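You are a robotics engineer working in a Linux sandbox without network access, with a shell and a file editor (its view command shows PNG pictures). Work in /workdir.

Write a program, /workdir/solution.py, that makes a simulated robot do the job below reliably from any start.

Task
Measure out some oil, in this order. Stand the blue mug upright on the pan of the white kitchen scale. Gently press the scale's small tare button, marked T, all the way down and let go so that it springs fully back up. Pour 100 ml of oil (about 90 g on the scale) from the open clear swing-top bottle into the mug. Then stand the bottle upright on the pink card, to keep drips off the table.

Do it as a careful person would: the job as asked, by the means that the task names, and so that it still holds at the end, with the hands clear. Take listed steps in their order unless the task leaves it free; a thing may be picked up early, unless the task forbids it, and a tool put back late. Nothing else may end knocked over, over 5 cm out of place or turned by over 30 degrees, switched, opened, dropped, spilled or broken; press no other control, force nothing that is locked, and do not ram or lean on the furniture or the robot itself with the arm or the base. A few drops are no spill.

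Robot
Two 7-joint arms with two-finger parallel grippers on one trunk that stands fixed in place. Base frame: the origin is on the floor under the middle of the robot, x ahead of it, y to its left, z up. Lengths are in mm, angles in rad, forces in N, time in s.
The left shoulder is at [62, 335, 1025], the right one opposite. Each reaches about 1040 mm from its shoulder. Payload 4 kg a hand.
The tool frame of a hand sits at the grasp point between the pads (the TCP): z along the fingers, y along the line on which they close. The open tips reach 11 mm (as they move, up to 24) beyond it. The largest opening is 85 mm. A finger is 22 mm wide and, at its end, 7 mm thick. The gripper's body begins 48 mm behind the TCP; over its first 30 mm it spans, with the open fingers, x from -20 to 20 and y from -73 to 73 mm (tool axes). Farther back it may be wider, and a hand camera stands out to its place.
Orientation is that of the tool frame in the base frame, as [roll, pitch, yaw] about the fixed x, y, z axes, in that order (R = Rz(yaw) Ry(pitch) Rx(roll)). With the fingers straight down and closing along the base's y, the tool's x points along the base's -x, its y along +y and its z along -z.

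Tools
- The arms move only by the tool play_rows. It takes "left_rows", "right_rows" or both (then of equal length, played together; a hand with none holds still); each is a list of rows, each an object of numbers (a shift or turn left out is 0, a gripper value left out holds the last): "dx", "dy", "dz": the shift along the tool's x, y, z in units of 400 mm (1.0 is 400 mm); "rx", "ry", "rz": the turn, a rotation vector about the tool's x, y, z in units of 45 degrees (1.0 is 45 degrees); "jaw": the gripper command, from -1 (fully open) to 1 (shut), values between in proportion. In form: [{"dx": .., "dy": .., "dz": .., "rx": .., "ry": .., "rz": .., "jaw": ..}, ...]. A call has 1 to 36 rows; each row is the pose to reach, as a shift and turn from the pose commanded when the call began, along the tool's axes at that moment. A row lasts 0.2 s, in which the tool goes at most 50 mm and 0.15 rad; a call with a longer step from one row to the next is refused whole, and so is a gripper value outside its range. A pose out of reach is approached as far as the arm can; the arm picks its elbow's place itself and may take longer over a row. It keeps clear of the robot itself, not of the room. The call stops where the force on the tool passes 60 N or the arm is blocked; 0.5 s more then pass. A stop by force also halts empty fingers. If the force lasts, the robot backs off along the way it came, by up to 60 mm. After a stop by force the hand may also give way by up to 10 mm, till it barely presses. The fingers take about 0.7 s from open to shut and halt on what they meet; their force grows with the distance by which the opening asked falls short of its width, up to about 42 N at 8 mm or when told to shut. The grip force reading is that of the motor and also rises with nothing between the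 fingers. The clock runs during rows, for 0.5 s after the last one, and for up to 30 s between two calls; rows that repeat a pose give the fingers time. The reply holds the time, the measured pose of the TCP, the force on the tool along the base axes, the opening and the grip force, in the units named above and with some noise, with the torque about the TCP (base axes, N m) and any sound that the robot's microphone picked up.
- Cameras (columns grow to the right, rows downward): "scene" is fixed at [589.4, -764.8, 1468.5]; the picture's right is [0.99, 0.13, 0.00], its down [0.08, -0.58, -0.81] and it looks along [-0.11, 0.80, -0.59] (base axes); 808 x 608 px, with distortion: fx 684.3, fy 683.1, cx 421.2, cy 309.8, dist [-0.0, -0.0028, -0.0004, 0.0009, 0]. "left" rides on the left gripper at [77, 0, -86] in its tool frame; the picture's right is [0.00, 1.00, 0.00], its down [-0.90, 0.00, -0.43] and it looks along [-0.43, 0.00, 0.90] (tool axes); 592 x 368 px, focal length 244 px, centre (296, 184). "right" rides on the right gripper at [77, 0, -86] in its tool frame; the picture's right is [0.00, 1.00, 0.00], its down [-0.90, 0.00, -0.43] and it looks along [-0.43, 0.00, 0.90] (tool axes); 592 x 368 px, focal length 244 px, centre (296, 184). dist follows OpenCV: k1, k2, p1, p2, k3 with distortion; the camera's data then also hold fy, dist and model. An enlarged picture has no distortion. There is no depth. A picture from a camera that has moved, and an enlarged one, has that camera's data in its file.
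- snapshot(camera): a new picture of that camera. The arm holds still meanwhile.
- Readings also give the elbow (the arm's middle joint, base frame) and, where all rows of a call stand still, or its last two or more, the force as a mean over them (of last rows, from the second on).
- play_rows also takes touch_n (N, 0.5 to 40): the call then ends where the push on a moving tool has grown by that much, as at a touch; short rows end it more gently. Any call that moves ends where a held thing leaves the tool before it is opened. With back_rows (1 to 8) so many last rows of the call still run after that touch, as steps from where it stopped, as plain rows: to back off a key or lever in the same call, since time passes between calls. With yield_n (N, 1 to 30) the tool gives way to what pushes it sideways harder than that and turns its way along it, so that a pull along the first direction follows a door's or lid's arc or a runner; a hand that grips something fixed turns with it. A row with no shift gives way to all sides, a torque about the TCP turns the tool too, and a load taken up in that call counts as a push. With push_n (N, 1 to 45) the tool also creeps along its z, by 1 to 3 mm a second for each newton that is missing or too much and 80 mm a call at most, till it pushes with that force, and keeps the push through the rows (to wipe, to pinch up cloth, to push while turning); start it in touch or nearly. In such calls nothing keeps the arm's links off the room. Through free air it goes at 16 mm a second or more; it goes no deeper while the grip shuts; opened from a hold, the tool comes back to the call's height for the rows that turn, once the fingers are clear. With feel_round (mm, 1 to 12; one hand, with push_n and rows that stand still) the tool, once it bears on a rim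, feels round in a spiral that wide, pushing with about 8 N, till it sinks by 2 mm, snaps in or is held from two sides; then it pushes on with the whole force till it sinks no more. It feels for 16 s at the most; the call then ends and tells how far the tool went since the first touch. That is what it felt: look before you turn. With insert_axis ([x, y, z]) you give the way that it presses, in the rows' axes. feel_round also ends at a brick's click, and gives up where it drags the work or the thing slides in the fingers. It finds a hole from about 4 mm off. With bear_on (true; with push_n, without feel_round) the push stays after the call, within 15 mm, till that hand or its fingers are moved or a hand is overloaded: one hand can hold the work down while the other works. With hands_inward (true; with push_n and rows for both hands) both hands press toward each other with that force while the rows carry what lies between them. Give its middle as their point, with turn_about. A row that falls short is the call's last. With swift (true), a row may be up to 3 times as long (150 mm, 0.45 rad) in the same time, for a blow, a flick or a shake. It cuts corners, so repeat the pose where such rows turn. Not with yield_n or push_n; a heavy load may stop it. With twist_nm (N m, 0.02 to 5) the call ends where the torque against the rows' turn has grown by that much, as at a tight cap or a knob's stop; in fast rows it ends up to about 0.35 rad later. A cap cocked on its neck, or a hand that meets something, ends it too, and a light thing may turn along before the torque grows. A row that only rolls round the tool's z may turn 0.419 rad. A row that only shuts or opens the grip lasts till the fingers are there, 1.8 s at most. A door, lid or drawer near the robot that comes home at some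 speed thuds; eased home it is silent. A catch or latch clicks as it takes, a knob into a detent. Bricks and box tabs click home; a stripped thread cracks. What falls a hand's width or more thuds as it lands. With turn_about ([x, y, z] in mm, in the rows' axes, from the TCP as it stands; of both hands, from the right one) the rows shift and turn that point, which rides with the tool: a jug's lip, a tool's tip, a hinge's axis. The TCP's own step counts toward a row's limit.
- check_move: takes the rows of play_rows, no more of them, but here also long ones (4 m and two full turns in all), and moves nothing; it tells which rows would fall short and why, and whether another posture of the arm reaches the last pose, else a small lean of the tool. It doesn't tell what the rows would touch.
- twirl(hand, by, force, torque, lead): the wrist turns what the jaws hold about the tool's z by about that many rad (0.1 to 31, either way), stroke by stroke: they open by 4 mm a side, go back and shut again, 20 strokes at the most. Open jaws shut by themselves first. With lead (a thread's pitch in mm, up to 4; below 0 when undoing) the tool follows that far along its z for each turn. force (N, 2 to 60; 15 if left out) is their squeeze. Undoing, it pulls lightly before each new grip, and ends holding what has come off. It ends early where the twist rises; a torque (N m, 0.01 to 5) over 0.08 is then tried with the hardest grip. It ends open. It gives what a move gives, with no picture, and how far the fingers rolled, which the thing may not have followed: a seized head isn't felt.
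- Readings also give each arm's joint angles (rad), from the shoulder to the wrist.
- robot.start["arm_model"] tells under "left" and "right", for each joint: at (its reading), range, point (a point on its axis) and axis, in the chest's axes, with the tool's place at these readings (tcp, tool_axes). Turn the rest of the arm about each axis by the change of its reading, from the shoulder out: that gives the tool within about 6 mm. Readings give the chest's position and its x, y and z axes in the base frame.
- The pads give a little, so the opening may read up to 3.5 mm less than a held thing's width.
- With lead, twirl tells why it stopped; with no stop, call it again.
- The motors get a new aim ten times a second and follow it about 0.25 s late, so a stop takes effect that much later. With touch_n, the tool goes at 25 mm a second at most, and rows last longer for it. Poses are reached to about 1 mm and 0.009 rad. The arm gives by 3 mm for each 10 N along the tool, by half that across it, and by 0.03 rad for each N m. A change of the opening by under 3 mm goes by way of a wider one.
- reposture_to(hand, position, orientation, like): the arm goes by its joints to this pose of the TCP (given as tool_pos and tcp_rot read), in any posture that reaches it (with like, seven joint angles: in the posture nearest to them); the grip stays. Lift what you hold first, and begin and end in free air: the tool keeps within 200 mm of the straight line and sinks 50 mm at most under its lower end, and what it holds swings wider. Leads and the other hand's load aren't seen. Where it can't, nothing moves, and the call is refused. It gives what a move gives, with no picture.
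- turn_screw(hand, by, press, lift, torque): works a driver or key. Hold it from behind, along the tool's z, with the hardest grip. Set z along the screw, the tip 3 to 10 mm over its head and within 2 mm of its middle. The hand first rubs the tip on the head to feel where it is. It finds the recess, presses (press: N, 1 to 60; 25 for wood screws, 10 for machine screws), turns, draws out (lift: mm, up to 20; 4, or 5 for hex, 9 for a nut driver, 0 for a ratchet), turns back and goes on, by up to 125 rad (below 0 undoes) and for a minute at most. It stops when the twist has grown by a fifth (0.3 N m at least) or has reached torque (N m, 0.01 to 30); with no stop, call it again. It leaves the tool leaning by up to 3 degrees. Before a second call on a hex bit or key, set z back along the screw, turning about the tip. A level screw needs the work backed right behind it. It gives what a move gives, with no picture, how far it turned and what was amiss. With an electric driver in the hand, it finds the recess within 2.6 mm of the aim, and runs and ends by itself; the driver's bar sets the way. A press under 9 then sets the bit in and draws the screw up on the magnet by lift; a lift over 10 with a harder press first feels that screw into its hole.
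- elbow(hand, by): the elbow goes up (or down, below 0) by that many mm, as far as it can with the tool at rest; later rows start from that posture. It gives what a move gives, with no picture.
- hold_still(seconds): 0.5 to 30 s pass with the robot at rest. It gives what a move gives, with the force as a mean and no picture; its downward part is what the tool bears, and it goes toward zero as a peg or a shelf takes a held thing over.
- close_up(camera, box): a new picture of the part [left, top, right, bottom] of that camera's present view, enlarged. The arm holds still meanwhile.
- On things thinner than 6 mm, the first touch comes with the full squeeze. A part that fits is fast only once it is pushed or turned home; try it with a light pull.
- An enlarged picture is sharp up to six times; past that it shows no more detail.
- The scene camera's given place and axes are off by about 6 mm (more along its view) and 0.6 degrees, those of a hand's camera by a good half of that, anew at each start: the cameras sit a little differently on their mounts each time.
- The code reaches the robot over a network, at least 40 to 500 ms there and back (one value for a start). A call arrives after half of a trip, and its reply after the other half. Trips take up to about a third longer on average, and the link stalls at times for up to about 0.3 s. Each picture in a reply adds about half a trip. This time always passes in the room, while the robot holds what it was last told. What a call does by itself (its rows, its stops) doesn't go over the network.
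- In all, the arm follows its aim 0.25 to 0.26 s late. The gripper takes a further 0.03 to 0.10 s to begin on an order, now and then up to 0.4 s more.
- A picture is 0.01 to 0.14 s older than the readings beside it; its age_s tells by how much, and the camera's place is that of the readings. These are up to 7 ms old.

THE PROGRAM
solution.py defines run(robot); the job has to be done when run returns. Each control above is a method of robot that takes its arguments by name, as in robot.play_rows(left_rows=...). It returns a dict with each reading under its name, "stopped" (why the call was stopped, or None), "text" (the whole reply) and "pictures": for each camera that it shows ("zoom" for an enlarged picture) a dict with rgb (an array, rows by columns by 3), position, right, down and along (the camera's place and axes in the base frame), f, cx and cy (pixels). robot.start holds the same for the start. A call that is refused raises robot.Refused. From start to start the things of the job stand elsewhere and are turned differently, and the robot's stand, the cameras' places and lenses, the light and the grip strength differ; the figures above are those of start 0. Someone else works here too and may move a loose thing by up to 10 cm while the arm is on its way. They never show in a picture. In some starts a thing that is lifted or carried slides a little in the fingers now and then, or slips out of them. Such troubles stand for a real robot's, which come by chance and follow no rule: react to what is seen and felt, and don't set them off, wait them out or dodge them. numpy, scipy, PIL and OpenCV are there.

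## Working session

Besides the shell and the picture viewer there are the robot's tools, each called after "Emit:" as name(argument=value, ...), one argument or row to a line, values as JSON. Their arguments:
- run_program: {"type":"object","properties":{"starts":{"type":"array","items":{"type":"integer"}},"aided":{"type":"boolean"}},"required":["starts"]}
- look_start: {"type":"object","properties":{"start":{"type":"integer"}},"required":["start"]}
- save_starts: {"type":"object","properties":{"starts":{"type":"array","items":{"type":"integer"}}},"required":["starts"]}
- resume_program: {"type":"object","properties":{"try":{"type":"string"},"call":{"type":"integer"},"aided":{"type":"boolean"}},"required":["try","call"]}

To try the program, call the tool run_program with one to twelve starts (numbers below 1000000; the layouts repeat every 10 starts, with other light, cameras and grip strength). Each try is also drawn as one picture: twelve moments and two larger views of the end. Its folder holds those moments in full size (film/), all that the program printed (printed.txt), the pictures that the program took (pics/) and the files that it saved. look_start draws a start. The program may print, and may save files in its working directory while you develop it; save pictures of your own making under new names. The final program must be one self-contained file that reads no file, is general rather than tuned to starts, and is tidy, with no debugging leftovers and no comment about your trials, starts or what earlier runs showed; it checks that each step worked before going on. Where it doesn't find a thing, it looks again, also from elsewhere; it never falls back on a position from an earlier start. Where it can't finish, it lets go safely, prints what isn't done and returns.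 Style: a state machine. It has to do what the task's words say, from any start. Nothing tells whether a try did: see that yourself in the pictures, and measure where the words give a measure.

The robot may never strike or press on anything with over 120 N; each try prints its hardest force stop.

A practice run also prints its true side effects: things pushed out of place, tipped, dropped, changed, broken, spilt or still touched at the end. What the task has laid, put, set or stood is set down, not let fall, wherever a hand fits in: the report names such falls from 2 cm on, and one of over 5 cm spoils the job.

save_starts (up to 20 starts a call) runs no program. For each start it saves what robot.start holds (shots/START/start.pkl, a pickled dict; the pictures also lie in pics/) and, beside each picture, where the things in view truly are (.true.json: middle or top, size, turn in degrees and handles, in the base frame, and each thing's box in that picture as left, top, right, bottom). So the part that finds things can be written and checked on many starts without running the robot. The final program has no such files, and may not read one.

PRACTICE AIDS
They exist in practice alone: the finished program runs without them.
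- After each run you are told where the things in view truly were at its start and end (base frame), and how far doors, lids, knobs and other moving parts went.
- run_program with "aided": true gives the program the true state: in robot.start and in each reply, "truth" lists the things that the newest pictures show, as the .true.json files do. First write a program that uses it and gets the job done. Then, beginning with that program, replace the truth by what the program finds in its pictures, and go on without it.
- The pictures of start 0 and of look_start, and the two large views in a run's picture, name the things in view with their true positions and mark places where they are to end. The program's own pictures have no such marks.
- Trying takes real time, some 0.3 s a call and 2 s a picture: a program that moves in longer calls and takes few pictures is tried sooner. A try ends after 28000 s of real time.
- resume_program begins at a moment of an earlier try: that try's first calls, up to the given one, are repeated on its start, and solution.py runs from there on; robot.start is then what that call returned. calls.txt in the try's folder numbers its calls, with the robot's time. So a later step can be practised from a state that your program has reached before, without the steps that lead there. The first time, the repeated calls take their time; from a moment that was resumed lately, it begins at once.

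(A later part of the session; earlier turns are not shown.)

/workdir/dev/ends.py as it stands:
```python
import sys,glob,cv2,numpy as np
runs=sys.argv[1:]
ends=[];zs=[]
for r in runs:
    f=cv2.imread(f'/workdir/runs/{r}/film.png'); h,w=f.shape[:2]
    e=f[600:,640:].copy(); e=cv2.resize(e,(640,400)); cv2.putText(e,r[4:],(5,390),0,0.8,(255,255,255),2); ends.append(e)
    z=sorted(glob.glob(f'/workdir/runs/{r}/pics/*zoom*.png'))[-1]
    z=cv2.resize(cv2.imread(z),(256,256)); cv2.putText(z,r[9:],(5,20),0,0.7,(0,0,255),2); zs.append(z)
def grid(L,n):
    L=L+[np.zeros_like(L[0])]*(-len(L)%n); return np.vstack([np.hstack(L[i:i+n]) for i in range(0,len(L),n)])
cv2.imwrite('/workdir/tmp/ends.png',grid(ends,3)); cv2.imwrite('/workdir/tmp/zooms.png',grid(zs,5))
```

View /workdir/runs/025_start100/film.png

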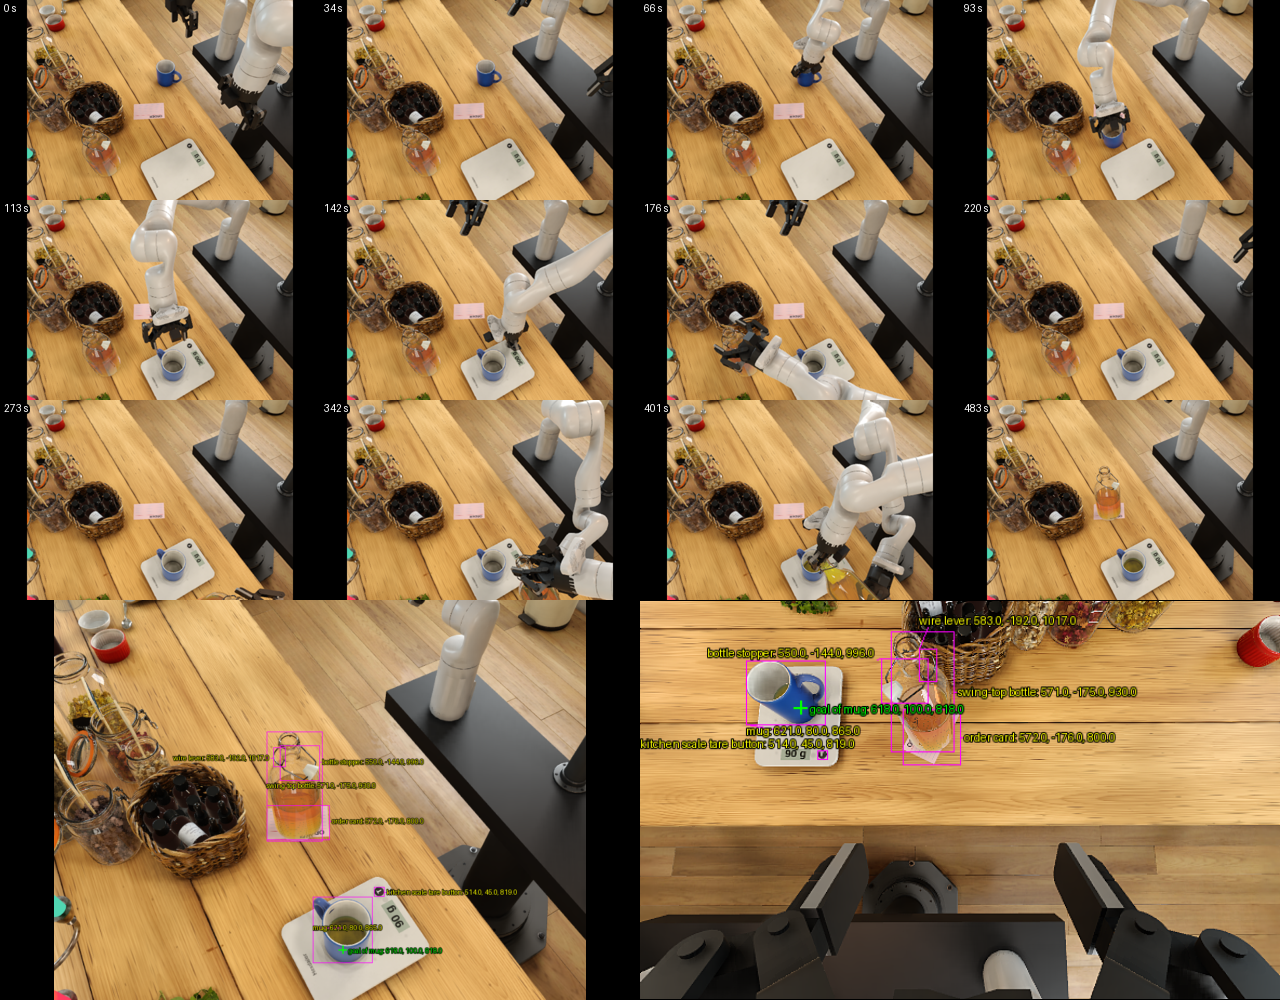

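Emit:
run_program(
  starts=[2310,4711,8822,1593,7364,9045,3276,6187,5508,1239,77773,424248],
)

```text
start 2310: the program ran to its end; ended at 396 s after 217 calls; force stops 0; side effects: none; picture: runs/026_start2310/film.png
truly, at the start (base frame, mm): mug middle [422.0, -268.0, 847.0], turned 123.0 degrees; kitchen scale pan top [618.0, 100.0, 818.0], turned -90.0 degrees; kitchen scale tare button middle [514.0, 45.0, 819.0], slid to -0.0 (shut 0.0, open 2.0); swing-top bottle middle [809.0, -47.0, 930.0], turned 7.0 degrees; order card middle [572.0, -176.0, 800.0], turned -26.0 degrees; kitchen scale middle [600.0, 100.0, 809.0], turned -90.0 degrees; bottle stopper middle [782.0, -20.0, 996.0], turned to 115.0 degrees (shut 0.0, open 115.0); wire lever middle [824.0, -62.0, 1017.0], turned to 0.1 degrees (shut 34.0, open 0.0)
truly, at the end (base frame, mm): mug middle [622.0, 83.0, 865.0], turned -75.0 degrees; kitchen scale pan top [618.0, 100.0, 818.0], turned -90.0 degrees; kitchen scale tare button middle [514.0, 45.0, 819.0], slid to -0.0 (shut 0.0, open 2.0); swing-top bottle middle [572.0, -171.0, 930.0], turned -12.0 degrees; order card middle [572.0, -176.0, 800.0], turned -26.0 degrees; wire lever middle [581.0, -190.0, 1017.0], turned to 1.7 degrees (shut 34.0, open 0.0); bottle stopper middle [555.0, -137.0, 996.0], turned to 115.0 degrees (shut 0.0, open 115.0); candle snuffer middle [548.0, 530.0, 818.0], turned 2.0 degrees; stone mortar middle [540.0, 680.0, 838.0], turned -90.0 degrees
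truly, parts that move: kitchen scale tare button slides from 0 (shut) to 2 (open) mm: -0 at the start, -0 to 2 on the way, -0 at the end; bottle stopper turns from 0 (shut) to 115 (open) degrees: 115 at the start, 115 to 115 on the way, 115 at the end; wire lever turns from 34 (shut) to 0 (open) degrees: 0.1 at the start, 0.1 to 1.7 on the way, 1.7 at the end; tool drawer slides from 0 (shut) to 310 (open) mm: 0 at the start, 0 to 0 on the way, 0 at the end
Done: 91 g of oil are in the mug, and the bottle stands on the card.

start 4711: the program ran to its end; ended at 478 s after 245 calls; force stops 0; side effects: none; picture: runs/026_start4711/film.png
truly, at the start (base frame, mm): mug middle [459.0, -182.0, 847.0], turned 114.0 degrees; kitchen scale pan top [568.0, 150.0, 818.0], turned -90.0 degrees; kitchen scale tare button middle [464.0, 95.0, 819.0], slid to -0.0 (shut 0.0, open 2.0); swing-top bottle middle [893.0, -123.0, 930.0], turned 15.0 degrees; order card middle [601.0, -9.0, 800.0], turned 15.0 degrees; bottle cap middle [657.0, -195.0, 913.0], turned 3.0 degrees; dropper cap middle [655.0, -153.0, 875.0], turned -117.0 degrees; dropper cap middle [683.0, -128.0, 875.0], turned -134.0 degrees; dropper cap middle [695.0, -170.0, 875.0], turned 73.0 degrees; oil bottle middle [657.0, -195.0, 863.0], turned 3.0 degrees; bottle cap middle [703.0, -251.0, 913.0], turned 162.0 degrees; bottle cap middle [697.0, -209.0, 894.0], turned 108.0 degrees; dropper bottle middle [655.0, -153.0, 853.0], turned -117.0 degrees; oil bottle middle [732.0, -153.0, 904.0], turned -161.0 degrees; dropper bottle middle [683.0, -128.0, 853.0], turned -134.0 degrees; bottle cap middle [719.0, -130.0, 878.0], turned -42.0 degrees
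truly, at the end (base frame, mm): mug middle [569.0, 131.0, 865.0], turned -78.0 degrees; kitchen scale tare button middle [464.0, 95.0, 819.0], slid to -0.0 (shut 0.0, open 2.0); swing-top bottle middle [599.0, -14.0, 930.0], turned 33.0 degrees; order card middle [601.0, -9.0, 800.0], turned 15.0 degrees; bottle stopper middle [563.0, -2.0, 996.0], turned to 115.0 degrees (shut 0.0, open 115.0); wire lever middle [619.0, -21.0, 1017.0], turned to 2.6 degrees (shut 34.0, open 0.0); bottle cap middle [657.0, -195.0, 913.0], turned 3.0 degrees; dropper cap middle [655.0, -153.0, 875.0], turned -117.0 degrees
truly, parts that move: kitchen scale tare button slides from 0 (shut) to 2 (open) mm: -0 at the start, -0 to 2 on the way, -0 at the end; bottle stopper turns from 0 (shut) to 115 (open) degrees: 115 at the start, 115 to 115 on the way, 115 at the end; wire lever turns from 34 (shut) to 0 (open) degrees: 0.1 at the start, 0.1 to 2.6 on the way, 2.6 at the end; lavender jar clasp turns from 184 (shut) to 9 (open) degrees: 9 at the start, 9 to 9 on the way, 9 at the end; tool drawer slides from 0 (shut) to 310 (open) mm: 0 at the start, 0 to 0 on the way, 0 at the end; lavender jar lid turns from 0 (shut) to 200 (open) degrees: 200 at the start, 200 to 200 on the way, 200 at the end
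Done: 89 g of oil are in the mug, and the bottle stands on the card.

start 8822: the program ran to its end; ended at 361 s after 228 calls; force stops 0; side effects: none; picture: runs/026_start8822/film.png
truly, at the start (base frame, mm): mug middle [443.0, -260.0, 847.0], turned -85.0 degrees; kitchen scale pan top [518.0, 100.0, 818.0], turned -90.0 degrees; kitchen scale tare button middle [414.0, 45.0, 819.0], slid to -0.0 (shut 0.0, open 2.0); swing-top bottle middle [765.0, -92.0, 930.0], turned -90.0 degrees; order card middle [620.0, -70.0, 800.0], turned 0.0 degrees; kitchen scale middle [500.0, 100.0, 809.0], turned -90.0 degrees; wire lever middle [748.0, -105.0, 1017.0], turned to 0.0 degrees (shut 34.0, open 0.0); bottle cap middle [607.0, -245.0, 913.0], turned 3.0 degrees; dropper cap middle [633.0, -178.0, 875.0], turned -134.0 degrees; bottle stopper middle [795.0, -68.0, 996.0], turned to 115.0 degrees (shut 0.0, open 115.0); dropper cap middle [605.0, -203.0, 875.0], turned -117.0 degrees; oregano sprig middle [767.0, 103.0, 810.0], turned 90.0 degrees; bottle cap middle [669.0, -180.0, 878.0], turned -42.0 degrees; dropper bottle middle [633.0, -178.0, 853.0], turned -134.0 degrees; oil bottle middle [682.0, -203.0, 904.0], turned -161.0 degrees
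truly, at the end (base frame, mm): mug middle [531.0, 97.0, 865.0], turned -9.0 degrees; kitchen scale tare button middle [414.0, 45.0, 819.0], slid to -0.0 (shut 0.0, open 2.0); swing-top bottle middle [609.0, -60.0, 930.0], turned -111.0 degrees; order card middle [620.0, -70.0, 800.0], turned 0.0 degrees; wire lever middle [589.0, -66.0, 1017.0], turned to 2.0 degrees (shut 34.0, open 0.0); bottle stopper middle [645.0, -49.0, 996.0], turned to 115.0 degrees (shut 0.0, open 115.0); candle snuffer middle [448.0, 530.0, 818.0], turned 2.0 degrees; bottle cap middle [607.0, -245.0, 913.0], turned 3.0 degrees; dropper cap middle [605.0, -203.0, 875.0], turned -117.0 degrees; dropper cap middle [633.0, -178.0, 875.0], turned -134.0 degrees; dropper cap middle [645.0, -220.0, 875.0], turned 73.0 degrees; bottle cap middle [653.0, -301.0, 913.0], turned 162.0 degrees; bottle cap middle [647.0, -259.0, 894.0], turned 108.0 degrees; oil bottle middle [682.0, -203.0, 904.0], turned -161.0 degrees; oil bottle middle [607.0, -245.0, 863.0], turned 3.0 degrees; dropper bottle middle [605.0, -203.0, 853.0], turned -117.0 degrees
truly, parts that move: kitchen scale tare button slides from 0 (shut) to 2 (open) mm: -0 at the start, -0 to 2 on the way, -0 at the end; wire lever turns from 34 (shut) to 0 (open) degrees: 0 at the start, 0 to 2 on the way, 2 at the end; bottle stopper turns from 0 (shut) to 115 (open) degrees: 115 at the start, 115 to 115 on the way, 115 at the end; lavender jar clasp turns from 184 (shut) to 9 (open) degrees: 9 at the start, 9 to 9 on the way, 9 at the end; tool drawer slides from 0 (shut) to 310 (open) mm: 0 at the start, 0 to 0 on the way, 0 at the end
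Done: 90 g of oil are in the mug, and the bottle stands on the card.

start 1593: the program ran to its end; ended at 400 s after 249 calls; force stops 0; side effects: none; picture: runs/026_start1593/film.png
truly, at the start (base frame, mm): mug middle [474.0, -185.0, 847.0], turned 115.0 degrees; kitchen scale pan top [618.0, 100.0, 818.0], turned -90.0 degrees; kitchen scale tare button middle [514.0, 45.0, 819.0], slid to -0.0 (shut 0.0, open 2.0); swing-top bottle middle [934.0, -161.0, 930.0], turned -177.0 degrees; order card middle [720.0, -70.0, 800.0], turned 0.0 degrees; kitchen scale middle [600.0, 100.0, 809.0], turned -90.0 degrees; bottle cap middle [707.0, -245.0, 913.0], turned 3.0 degrees; dropper cap middle [705.0, -203.0, 875.0], turned -117.0 degrees; dropper cap middle [733.0, -177.0, 875.0], turned -134.0 degrees; oil bottle middle [707.0, -245.0, 863.0], turned 3.0 degrees; dropper cap middle [745.0, -220.0, 875.0], turned 73.0 degrees; dropper bottle middle [705.0, -203.0, 853.0], turned -117.0 degrees; bottle cap middle [747.0, -259.0, 894.0], turned 108.0 degrees; bottle cap middle [753.0, -301.0, 913.0], turned 162.0 degrees; dropper bottle middle [733.0, -177.0, 853.0], turned -134.0 degrees; oil bottle middle [782.0, -202.0, 904.0], turned -161.0 degrees
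truly, at the end (base frame, mm): mug middle [622.0, 82.0, 865.0], turned -75.0 degrees; kitchen scale tare button middle [514.0, 45.0, 819.0], slid to -0.0 (shut 0.0, open 2.0); swing-top bottle middle [724.0, -66.0, 930.0], turned -164.0 degrees; order card middle [720.0, -70.0, 800.0], turned 0.0 degrees; wire lever middle [707.0, -54.0, 1017.0], turned to 2.9 degrees (shut 34.0, open 0.0); bottle stopper middle [755.0, -89.0, 996.0], turned to 115.0 degrees (shut 0.0, open 115.0); bottle cap middle [707.0, -245.0, 913.0], turned 3.0 degrees; dropper cap middle [705.0, -203.0, 875.0], turned -117.0 degrees; dropper cap middle [733.0, -177.0, 875.0], turned -134.0 degrees; dropper cap middle [745.0, -220.0, 875.0], turned 73.0 degrees; bottle cap middle [753.0, -301.0, 913.0], turned 162.0 degrees; bottle cap middle [747.0, -259.0, 894.0], turned 108.0 degrees; oil bottle middle [782.0, -202.0, 904.0], turned -161.0 degrees; oil bottle middle [707.0, -245.0, 863.0], turned 3.0 degrees; dropper bottle middle [705.0, -203.0, 853.0], turned -117.0 degrees
truly, parts that move: kitchen scale tare button slides from 0 (shut) to 2 (open) mm: -0 at the start, -0 to 2 on the way, -0 at the end; wire lever turns from 34 (shut) to 0 (open) degrees: 0.1 at the start, 0.1 to 2.9 on the way, 2.9 at the end; bottle stopper turns from 0 (shut) to 115 (open) degrees: 115 at the start, 114.2 to 115 on the way, 115 at the end; tool drawer slides from 0 (shut) to 310 (open) mm: 0 at the start, 0 to 0 on the way, 0 at the end; lavender jar clasp turns from 184 (shut) to 9 (open) degrees: 9 at the start, 9 to 9 on the way, 9 at the end; lavender jar lid turns from 0 (shut) to 200 (open) degrees: 200 at the start, 200 to 200 on the way, 200 at the end
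Done: 90 g of oil are in the mug, and the bottle stands on the card.

start 7364: the program ran to its end; ended at 453 s after 249 calls; force stops 0; side effects: none; picture: runs/026_start7364/film.png
truly, at the start (base frame, mm): mug middle [379.0, -83.0, 847.0], turned 45.0 degrees; kitchen scale pan top [568.0, 100.0, 818.0], turned -90.0 degrees; kitchen scale tare button middle [464.0, 45.0, 819.0], slid to -0.0 (shut 0.0, open 2.0); swing-top bottle middle [824.0, -70.0, 930.0], turned -97.0 degrees; order card middle [670.0, -70.0, 800.0], turned 0.0 degrees; kitchen scale middle [550.0, 100.0, 809.0], turned -90.0 degrees; bottle cap middle [657.0, -245.0, 913.0], turned 3.0 degrees; dropper cap middle [655.0, -203.0, 875.0], turned -117.0 degrees; dropper cap middle [683.0, -177.0, 875.0], turned -134.0 degrees
truly, at the end (base frame, mm): mug middle [581.0, 91.0, 865.0], turned -35.0 degrees; kitchen scale tare button middle [464.0, 45.0, 819.0], slid to -0.0 (shut 0.0, open 2.0); swing-top bottle middle [671.0, -62.0, 930.0], turned -122.0 degrees; order card middle [670.0, -70.0, 800.0], turned 0.0 degrees; wire lever middle [650.0, -64.0, 1017.0], turned to 2.8 degrees (shut 34.0, open 0.0); bottle stopper middle [709.0, -58.0, 996.0], turned to 115.0 degrees (shut 0.0, open 115.0); bottle cap middle [657.0, -245.0, 913.0], turned 3.0 degrees; dropper cap middle [655.0, -203.0, 875.0], turned -117.0 degrees; dropper cap middle [683.0, -177.0, 875.0], turned -134.0 degrees; dropper cap middle [695.0, -220.0, 875.0], turned 73.0 degrees; bottle cap middle [703.0, -301.0, 913.0], turned 162.0 degrees; bottle cap middle [697.0, -259.0, 894.0], turned 108.0 degrees; oil bottle middle [732.0, -202.0, 904.0], turned -161.0 degrees; oil bottle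 middle [657.0, -245.0, 863.0], turned 3.0 degrees; dropper bottle middle [655.0, -203.0, 853.0], turned -117.0 degrees
truly, parts that move: kitchen scale tare button slides from 0 (shut) to 2 (open) mm: -0 at the start, -0 to 2 on the way, -0 at the end; bottle stopper turns from 0 (shut) to 115 (open) degrees: 115 at the start, 115 to 115 on the way, 115 at the end; wire lever turns from 34 (shut) to 0 (open) degrees: 0.1 at the start, 0.1 to 2.8 on the way, 2.8 at the end; tool drawer slides from 0 (shut) to 310 (open) mm: 0 at the start, 0 to 0 on the way, 0 at the end
Done: 91 g of oil are in the mug, and the bottle stands on the card.

start 9045: the program ran to its end; ended at 436 s after 259 calls; force stops 0; side effects: none; picture: runs/026_start9045/film.png
truly, at the start (base frame, mm): mug middle [516.0, -292.0, 847.0], turned 40.0 degrees; kitchen scale pan top [568.0, 50.0, 818.0], turned -90.0 degrees; kitchen scale tare button middle [464.0, -5.0, 819.0], slid to -0.0 (shut 0.0, open 2.0); swing-top bottle middle [934.0, -217.0, 930.0], turned 129.0 degrees; order card middle [670.0, -120.0, 800.0], turned 0.0 degrees; kitchen scale middle [550.0, 50.0, 809.0], turned -90.0 degrees; bottle cap middle [657.0, -295.0, 913.0], turned 3.0 degrees; dropper cap middle [655.0, -253.0, 875.0], turned -117.0 degrees; dropper cap middle [683.0, -227.0, 875.0], turned -134.0 degrees; candle middle [944.0, 11.0, 1068.0], turned -90.0 degrees; dropper cap middle [695.0, -270.0, 875.0], turned 73.0 degrees; bottle cap middle [719.0, -229.0, 878.0], turned -42.0 degrees; candle middle [923.0, -119.0, 1067.0], turned -90.0 degrees; oil bottle middle [732.0, -252.0, 904.0], turned -161.0 degrees; oregano sprig middle [817.0, 53.0, 810.0], turned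 90.0 degrees; bottle cap middle [703.0, -351.0, 913.0], turned 162.0 degrees
truly, at the end (base frame, mm): mug middle [585.0, 48.0, 865.0], turned 4.0 degrees; kitchen scale tare button middle [464.0, -5.0, 819.0], slid to -0.0 (shut 0.0, open 2.0); swing-top bottle middle [670.0, -116.0, 930.0], turned 110.0 degrees; order card middle [670.0, -120.0, 800.0], turned 0.0 degrees; bottle stopper middle [650.0, -148.0, 996.0], turned to 115.0 degrees (shut 0.0, open 115.0); wire lever middle [681.0, -99.0, 1016.0], turned to 3.2 degrees (shut 34.0, open 0.0); candle snuffer middle [498.0, 480.0, 818.0], turned 2.0 degrees; bottle cap middle [657.0, -295.0, 913.0], turned 3.0 degrees; dropper cap middle [655.0, -253.0, 875.0], turned -117.0 degrees; dropper cap middle [683.0, -227.0, 875.0], turned -134.0 degrees; stone mortar middle [490.0, 630.0, 838.0], turned -90.0 degrees; dropper cap middle [695.0, -270.0, 875.0], turned 73.0 degrees; bottle cap middle [697.0, -309.0, 894.0], turned 108.0 degrees; bottle cap middle [703.0, -351.0, 913.0], turned 162.0 degrees; oil bottle middle [732.0, -252.0, 904.0], turned -161.0 degrees; dropper bottle middle [655.0, -253.0, 853.0], turned -117.0 degrees
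truly, parts that move: kitchen scale tare button slides from 0 (shut) to 2 (open) mm: -0 at the start, -0 to 2 on the way, -0 at the end; wire lever turns from 34 (shut) to 0 (open) degrees: 0.1 at the start, 0.1 to 3.2 on the way, 3.2 at the end; bottle stopper turns from 0 (shut) to 115 (open) degrees: 115 at the start, 114.1 to 115 on the way, 115 at the end; tool drawer slides from 0 (shut) to 310 (open) mm: 0 at the start, 0 to 0 on the way, 0 at the end; lavender jar lid turns from 0 (shut) to 200 (open) degrees: 200 at the start, 200 to 200 on the way, 200 at the end
Done: 91 g of oil are in the mug, and the bottle stands on the card.

start 3276: the program ran to its end; ended at 373 s after 262 calls; force stops 0; side effects: none; picture: runs/026_start3276/film.png
truly, at the start (base frame, mm): mug middle [362.0, -213.0, 847.0], turned -66.0 degrees; kitchen scale pan top [518.0, 50.0, 818.0], turned -90.0 degrees; kitchen scale tare button middle [414.0, -5.0, 819.0], slid to -0.0 (shut 0.0, open 2.0); swing-top bottle middle [876.0, -213.0, 930.0], turned -167.0 degrees; order card middle [476.0, -152.0, 800.0], turned -93.0 degrees; kitchen scale middle [500.0, 50.0, 809.0], turned -90.0 degrees; bottle cap middle [607.0, -295.0, 913.0], turned 3.0 degrees; dropper cap middle [605.0, -253.0, 875.0], turned -117.0 degrees
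truly, at the end (base frame, mm): mug middle [535.0, 46.0, 865.0], turned -10.0 degrees; kitchen scale tare button middle [414.0, -5.0, 819.0], slid to -0.0 (shut 0.0, open 2.0); swing-top bottle middle [477.0, -155.0, 930.0], turned 157.0 degrees; order card middle [476.0, -152.0, 800.0], turned -93.0 degrees; wire lever middle [472.0, -135.0, 1017.0], turned to 2.8 degrees (shut 34.0, open 0.0); bottle stopper middle [487.0, -191.0, 996.0], turned to 115.0 degrees (shut 0.0, open 115.0); candle snuffer middle [448.0, 480.0, 818.0], turned 2.0 degrees; stone mortar middle [440.0, 630.0, 838.0], turned -90.0 degrees
truly, parts that move: kitchen scale tare button slides from 0 (shut) to 2 (open) mm: -0 at the start, -0 to 2 on the way, -0 at the end; wire lever turns from 34 (shut) to 0 (open) degrees: 0.1 at the start, 0.1 to 2.8 on the way, 2.8 at the end; bottle stopper turns from 0 (shut) to 115 (open) degrees: 115 at the start, 114 to 115 on the way, 115 at the end; lavender jar clasp turns from 184 (shut) to 9 (open) degrees: 9 at the start, 9 to 9 on the way, 9 at the end; tool drawer slides from 0 (shut) to 310 (open) mm: 0 at the start, 0 to 0 on the way, 0 at the end; lavender jar lid turns from 0 (shut) to 200 (open) degrees: 200 at the start, 200 to 200 on the way, 200 at the end
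Done: 90 g of oil are in the mug, and the bottle stands on the card.

start 6187: the program ran to its end; ended at 389 s after 248 calls; force stops 0; side effects: none; picture: runs/026_start6187/film.png
truly, at the start (base frame, mm): mug middle [466.0, -382.0, 847.0], turned -14.0 degrees; kitchen scale pan top [568.0, 50.0, 818.0], turned -90.0 degrees; kitchen scale tare button middle [464.0, -5.0, 819.0], slid to -0.0 (shut 0.0, open 2.0); swing-top bottle middle [822.0, -116.0, 930.0], turned -10.0 degrees; order card middle [514.0, -213.0, 800.0], turned 51.0 degrees; bottle cap middle [657.0, -295.0, 913.0], turned 3.0 degrees; dropper cap middle [655.0, -253.0, 875.0], turned -117.0 degrees; dropper cap middle [683.0, -228.0, 875.0], turned -134.0 degrees; oil bottle middle [657.0, -295.0, 863.0], turned 3.0 degrees; dropper cap middle [695.0, -270.0, 875.0], turned 73.0 degrees; bottle cap middle [703.0, -351.0, 913.0], turned 162.0 degrees; bottle cap middle [697.0, -309.0, 894.0], turned 108.0 degrees; dropper bottle middle [655.0, -253.0, 853.0], turned -117.0 degrees; kitchen scale middle [550.0, 50.0, 809.0], turned -90.0 degrees; oil bottle middle [732.0, -253.0, 904.0], turned -161.0 degrees; dropper bottle middle [683.0, -228.0, 853.0], turned -134.0 degrees
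truly, at the end (base frame, mm): mug middle [582.0, 54.0, 865.0], turned 23.0 degrees; kitchen scale tare button middle [464.0, -5.0, 819.0], slid to -0.0 (shut 0.0, open 2.0); swing-top bottle middle [511.0, -220.0, 930.0], turned -54.0 degrees; order card middle [514.0, -213.0, 800.0], turned 51.0 degrees; wire lever middle [505.0, -241.0, 1017.0], turned to 1.7 degrees (shut 34.0, open 0.0); bottle stopper middle [521.0, -184.0, 996.0], turned to 115.0 degrees (shut 0.0, open 115.0)
truly, parts that move: kitchen scale tare button slides from 0 (shut) to 2 (open) mm: -0 at the start, -0 to 2 on the way, -0 at the end; bottle stopper turns from 0 (shut) to 115 (open) degrees: 115 at the start, 115 to 115 on the way, 115 at the end; wire lever turns from 34 (shut) to 0 (open) degrees: 0.1 at the start, 0.1 to 1.7 on the way, 1.7 at the end; tool drawer slides from 0 (shut) to 310 (open) mm: 0 at the start, 0 to 0 on the way, 0 at the end
Done: 90 g of oil are in the mug, and the bottle stands on the card.

start 5508: the program ran to its end; ended at 389 s after 262 calls; force stops 0; side effects: none; picture: runs/026_start5508/film.png
truly, at the start (base frame, mm): mug middle [441.0, -280.0, 847.0], turned 1.0 degrees; kitchen scale pan top [568.0, 100.0, 818.0], turned -90.0 degrees; kitchen scale tare button middle [464.0, 45.0, 819.0], slid to -0.0 (shut 0.0, open 2.0); swing-top bottle middle [923.0, -166.0, 930.0], turned -45.0 degrees; order card middle [528.0, -70.0, 800.0], turned 146.0 degrees; bottle cap middle [657.0, -245.0, 913.0], turned 3.0 degrees; dropper cap middle [655.0, -203.0, 875.0], turned -117.0 degrees; kitchen scale middle [550.0, 100.0, 809.0], turned -90.0 degrees; dropper cap middle [683.0, -177.0, 875.0], turned -134.0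 degrees; bottle cap middle [703.0, -301.0, 913.0], turned 162.0 degrees; dropper cap middle [695.0, -220.0, 875.0], turned 73.0 degrees; bottle cap middle [697.0, -259.0, 894.0], turned 108.0 degrees; oil bottle middle [657.0, -245.0, 863.0], turned 3.0 degrees; dropper bottle middle [655.0, -203.0, 853.0], turned -117.0 degrees; oil bottle middle [732.0, -202.0, 904.0], turned -161.0 degrees; lemon sign middle [744.0, -390.0, 928.0], turned -84.0 degrees
truly, at the end (base frame, mm): mug middle [585.0, 104.0, 865.0], turned 23.0 degrees; kitchen scale tare button middle [464.0, 45.0, 819.0], slid to -0.0 (shut 0.0, open 2.0); swing-top bottle middle [531.0, -78.0, 930.0], turned -54.0 degrees; order card middle [528.0, -70.0, 800.0], turned 146.0 degrees; wire lever middle [525.0, -98.0, 1017.0], turned to 1.9 degrees (shut 34.0, open 0.0); bottle stopper middle [542.0, -41.0, 996.0], turned to 115.0 degrees (shut 0.0, open 115.0)
truly, parts that move: kitchen scale tare button slides from 0 (shut) to 2 (open) mm: -0 at the start, -0 to 2 on the way, -0 at the end; bottle stopper turns from 0 (shut) to 115 (open) degrees: 115 at the start, 115 to 115 on the way, 115 at the end; wire lever turns from 34 (shut) to 0 (open) degrees: 0.1 at the start, 0.1 to 1.9 on the way, 1.9 at the end; tool drawer slides from 0 (shut) to 310 (open) mm: 0 at the start, 0 to 0 on the way, 0 at the end; lavender jar clasp turns from 184 (shut) to 9 (open) degrees: 9 at the start, 9 to 9 on the way, 9 at the end; lavender jar lid turns from 0 (shut) to 200 (open) degrees: 200 at the start, 200 to 200 on the way, 200 at the end
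Done: 90 g of oil are in the mug, and the bottle stands on the card.

start 1239: the program ran to its end; ended at 360 s after 229 calls; force stops 0; side effects: none; picture: runs/026_start1239/film.png
truly, at the start (base frame, mm): mug middle [356.0, -158.0, 847.0], turned 73.0 degrees; kitchen scale pan top [518.0, 100.0, 818.0], turned -90.0 degrees; kitchen scale tare button middle [414.0, 45.0, 819.0], slid to -0.0 (shut 0.0, open 2.0); swing-top bottle middle [765.0, -92.0, 930.0], turned -90.0 degrees; order card middle [620.0, -70.0, 800.0], turned 0.0 degrees; kitchen scale middle [500.0, 100.0, 809.0], turned -90.0 degrees; bottle cap middle [607.0, -245.0, 913.0], turned 3.0 degrees; dropper cap middle [605.0, -203.0, 875.0], turned -117.0 degrees; dropper cap middle [633.0, -178.0, 875.0], turned -134.0 degrees; dropper cap middle [645.0, -220.0, 875.0], turned 73.0 degrees; bottle cap middle [647.0, -259.0, 894.0], turned 108.0 degrees; bottle cap middle [653.0, -301.0, 913.0], turned 162.0 degrees; oil bottle middle [607.0, -245.0, 863.0], turned 3.0 degrees; dropper bottle middle [605.0, -203.0, 853.0], turned -117.0 degrees
truly, at the end (base frame, mm): mug middle [536.0, 105.0, 865.0], turned 24.0 degrees; kitchen scale tare button middle [414.0, 45.0, 819.0], slid to -0.0 (shut 0.0, open 2.0); swing-top bottle middle [622.0, -64.0, 930.0], turned -97.0 degrees; order card middle [620.0, -70.0, 800.0], turned 0.0 degrees; wire lever middle [604.0, -74.0, 1017.0], turned to 1.9 degrees (shut 34.0, open 0.0); candle snuffer middle [448.0, 530.0, 818.0], turned 2.0 degrees; bottle cap middle [607.0, -245.0, 913.0], turned 3.0 degrees; bottle stopper middle [655.0, -44.0, 996.0], turned to 115.0 degrees (shut 0.0, open 115.0); dropper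 cap middle [605.0, -203.0, 875.0], turned -117.0 degrees; dropper cap middle [633.0, -178.0, 875.0], turned -134.0 degrees; dropper cap middle [645.0, -220.0, 875.0], turned 73.0 degrees; stone mortar middle [440.0, 680.0, 838.0], turned -90.0 degrees; bottle cap middle [653.0, -301.0, 913.0], turned 162.0 degrees; bottle cap middle [647.0, -259.0, 894.0], turned 108.0 degrees; oil bottle middle [682.0, -203.0, 904.0], turned -161.0 degrees; oil bottle middle [607.0, -245.0, 863.0], turned 3.0 degrees
truly, parts that move: kitchen scale tare button slides from 0 (shut) to 2 (open) mm: -0 at the start, -0 to 2 on the way, -0 at the end; bottle stopper turns from 0 (shut) to 115 (open) degrees: 115 at the start, 115 to 115 on the way, 115 at the end; wire lever turns from 34 (shut) to 0 (open) degrees: 0 at the start, 0 to 1.9 on the way, 1.9 at the end; lavender jar clasp turns from 184 (shut) to 9 (open) degrees: 9 at the start, 9 to 9 on the way, 9 at the end; tool drawer slides from 0 (shut) to 310 (open) mm: 0 at the start, 0 to 0 on the way, 0 at the end
Done: 90 g of oil are in the mug, and the bottle stands on the card.

start 77773: the program ran to its end; ended at 426 s after 234 calls; force stops 0; side effects: none; picture: runs/026_start77773/film.png
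truly, at the start (base frame, mm): mug middle [474.0, -185.0, 847.0], turned 115.0 degrees; kitchen scale pan top [618.0, 100.0, 818.0], turned -90.0 degrees; kitchen scale tare button middle [514.0, 45.0, 819.0], slid to -0.0 (shut 0.0, open 2.0); swing-top bottle middle [934.0, -161.0, 930.0], turned -177.0 degrees; order card middle [720.0, -70.0, 800.0], turned 0.0 degrees; kitchen scale middle [600.0, 100.0, 809.0], turned -90.0 degrees; bottle cap middle [707.0, -245.0, 913.0], turned 3.0 degrees; dropper cap middle [705.0, -203.0, 875.0], turned -117.0 degrees; dropper cap middle [733.0, -177.0, 875.0], turned -134.0 degrees; dropper cap middle [745.0, -220.0, 875.0], turned 73.0 degrees; oil bottle middle [707.0, -245.0, 863.0], turned 3.0 degrees; bottle cap middle [753.0, -301.0, 913.0], turned 162.0 degrees; bottle cap middle [747.0, -259.0, 894.0], turned 108.0 degrees; dropper bottle middle [705.0, -203.0, 853.0], turned -117.0 degrees
truly, at the end (base frame, mm): mug middle [621.0, 83.0, 865.0], turned -77.0 degrees; kitchen scale tare button middle [514.0, 45.0, 819.0], slid to -0.0 (shut 0.0, open 2.0); swing-top bottle middle [716.0, -61.0, 930.0], turned -163.0 degrees; order card middle [720.0, -70.0, 800.0], turned 0.0 degrees; wire lever middle [699.0, -49.0, 1017.0], turned to 3.0 degrees (shut 34.0, open 0.0); bottle stopper middle [747.0, -83.0, 996.0], turned to 115.0 degrees (shut 0.0, open 115.0); bottle cap middle [707.0, -245.0, 913.0], turned 3.0 degrees; dropper cap middle [705.0, -203.0, 875.0], turned -117.0 degrees; dropper cap middle [733.0, -177.0, 875.0], turned -134.0 degrees; dropper cap middle [745.0, -220.0, 875.0], turned 73.0 degrees; bottle cap middle [753.0, -301.0, 913.0], turned 162.0 degrees; bottle cap middle [747.0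, -259.0, 894.0], turned 108.0 degrees; oil bottle middle [782.0, -202.0, 904.0], turned -161.0 degrees; oil bottle middle [707.0, -245.0, 863.0], turned 3.0 degrees; dropper bottle middle [705.0, -203.0, 853.0], turned -117.0 degrees
truly, parts that move: kitchen scale tare button slides from 0 (shut) to 2 (open) mm: -0 at the start, -0 to 2 on the way, -0 at the end; wire lever turns from 34 (shut) to 0 (open) degrees: 0.1 at the start, 0.1 to 3 on the way, 3 at the end; bottle stopper turns from 0 (shut) to 115 (open) degrees: 115 at the start, 114.1 to 115 on the way, 115 at the end; tool drawer slides from 0 (shut) to 310 (open) mm: 0 at the start, 0 to 0 on the way, 0 at the end; lavender jar clasp turns from 184 (shut) to 9 (open) degrees: 9 at the start, 9 to 9 on the way, 9 at the end; lavender jar lid turns from 0 (shut) to 200 (open) degrees: 200 at the start, 200 to 200 on the way, 200 at the end
Done: 90 g of oil are in the mug, and the bottle stands on the card.

start 424248: the program ran to its end; ended at 511 s after 341 calls; force stops 0; side effects: none; picture: runs/026_start424248/film.png
truly, at the start (base frame, mm): mug middle [441.0, -280.0, 847.0], turned 1.0 degrees; kitchen scale pan top [568.0, 100.0, 818.0], turned -90.0 degrees; kitchen scale tare button middle [464.0, 45.0, 819.0], slid to -0.0 (shut 0.0, open 2.0); swing-top bottle middle [923.0, -166.0, 930.0], turned -45.0 degrees; order card middle [528.0, -70.0, 800.0], turned 146.0 degrees; kitchen scale middle [550.0, 100.0, 809.0], turned -90.0 degrees; bottle cap middle [657.0, -245.0, 913.0], turned 3.0 degrees; dropper cap middle [655.0, -203.0, 875.0], turned -117.0 degrees; bottle cap middle [703.0, -301.0, 913.0], turned 162.0 degrees; bottle cap middle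 [697.0, -259.0, 894.0], turned 108.0 degrees; oil bottle middle [657.0, -245.0, 863.0], turned 3.0 degrees; dropper cap middle [683.0, -178.0, 875.0], turned -134.0 degrees; dropper cap middle [695.0, -220.0, 875.0], turned 73.0 degrees; lemon sign middle [744.0, -390.0, 928.0], turned -84.0 degrees
truly, at the end (base frame, mm): mug middle [587.0, 106.0, 865.0], turned 23.0 degrees; kitchen scale tare button middle [464.0, 45.0, 819.0], slid to -0.0 (shut 0.0, open 2.0); swing-top bottle middle [451.0, -54.0, 930.0], turned -90.0 degrees; order card middle [451.0, -47.0, 800.0], turned 153.0 degrees; wire lever middle [434.0, -67.0, 1017.0], turned to 2.6 degrees (shut 34.0, open 0.0); bottle stopper middle [480.0, -31.0, 996.0], turned to 115.0 degrees (shut 0.0, open 115.0)
truly, parts that move: kitchen scale tare button slides from 0 (shut) to 2 (open) mm: -0 at the start, -0 to 2 on the way, -0 at the end; bottle stopper turns from 0 (shut) to 115 (open) degrees: 115 at the start, 115 to 115 on the way, 115 at the end; wire lever turns from 34 (shut) to 0 (open) degrees: 0.1 at the start, 0.1 to 2.6 on the way, 2.6 at the end; tool drawer slides from 0 (shut) to 310 (open) mm: 0 at the start, 0 to 0 on the way, 0 at the end; lavender jar clasp turns from 184 (shut) to 9 (open) degrees: 9 at the start, 9 to 9 on the way, 9 at the end; lavender jar lid turns from 0 (shut) to 200 (open) degrees: 200 at the start, 200 to 200 on the way, 200 at the end
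Trouble in hand_over: what the right hand held has slipped out of it
Done: 89 g of oil are in the mug, and the bottle stands on the card.
```

```bash
cd /workdir && cmp solution.py keep/solution_025.py && cmp solution.py runs/026_start424248/solution.py && echo same && python dev/ends.py $(cd runs; ls -d 026_*); ls runs/026_start424248/film
```

```text
same
00_0s.png
01_34s.png
02_60s.png
03_87s.png
04_111s.png
05_139s.png
06_166s.png
07_227s.png
08_296s.png
09_370s.png
10_433s.png
11_511s.png
```

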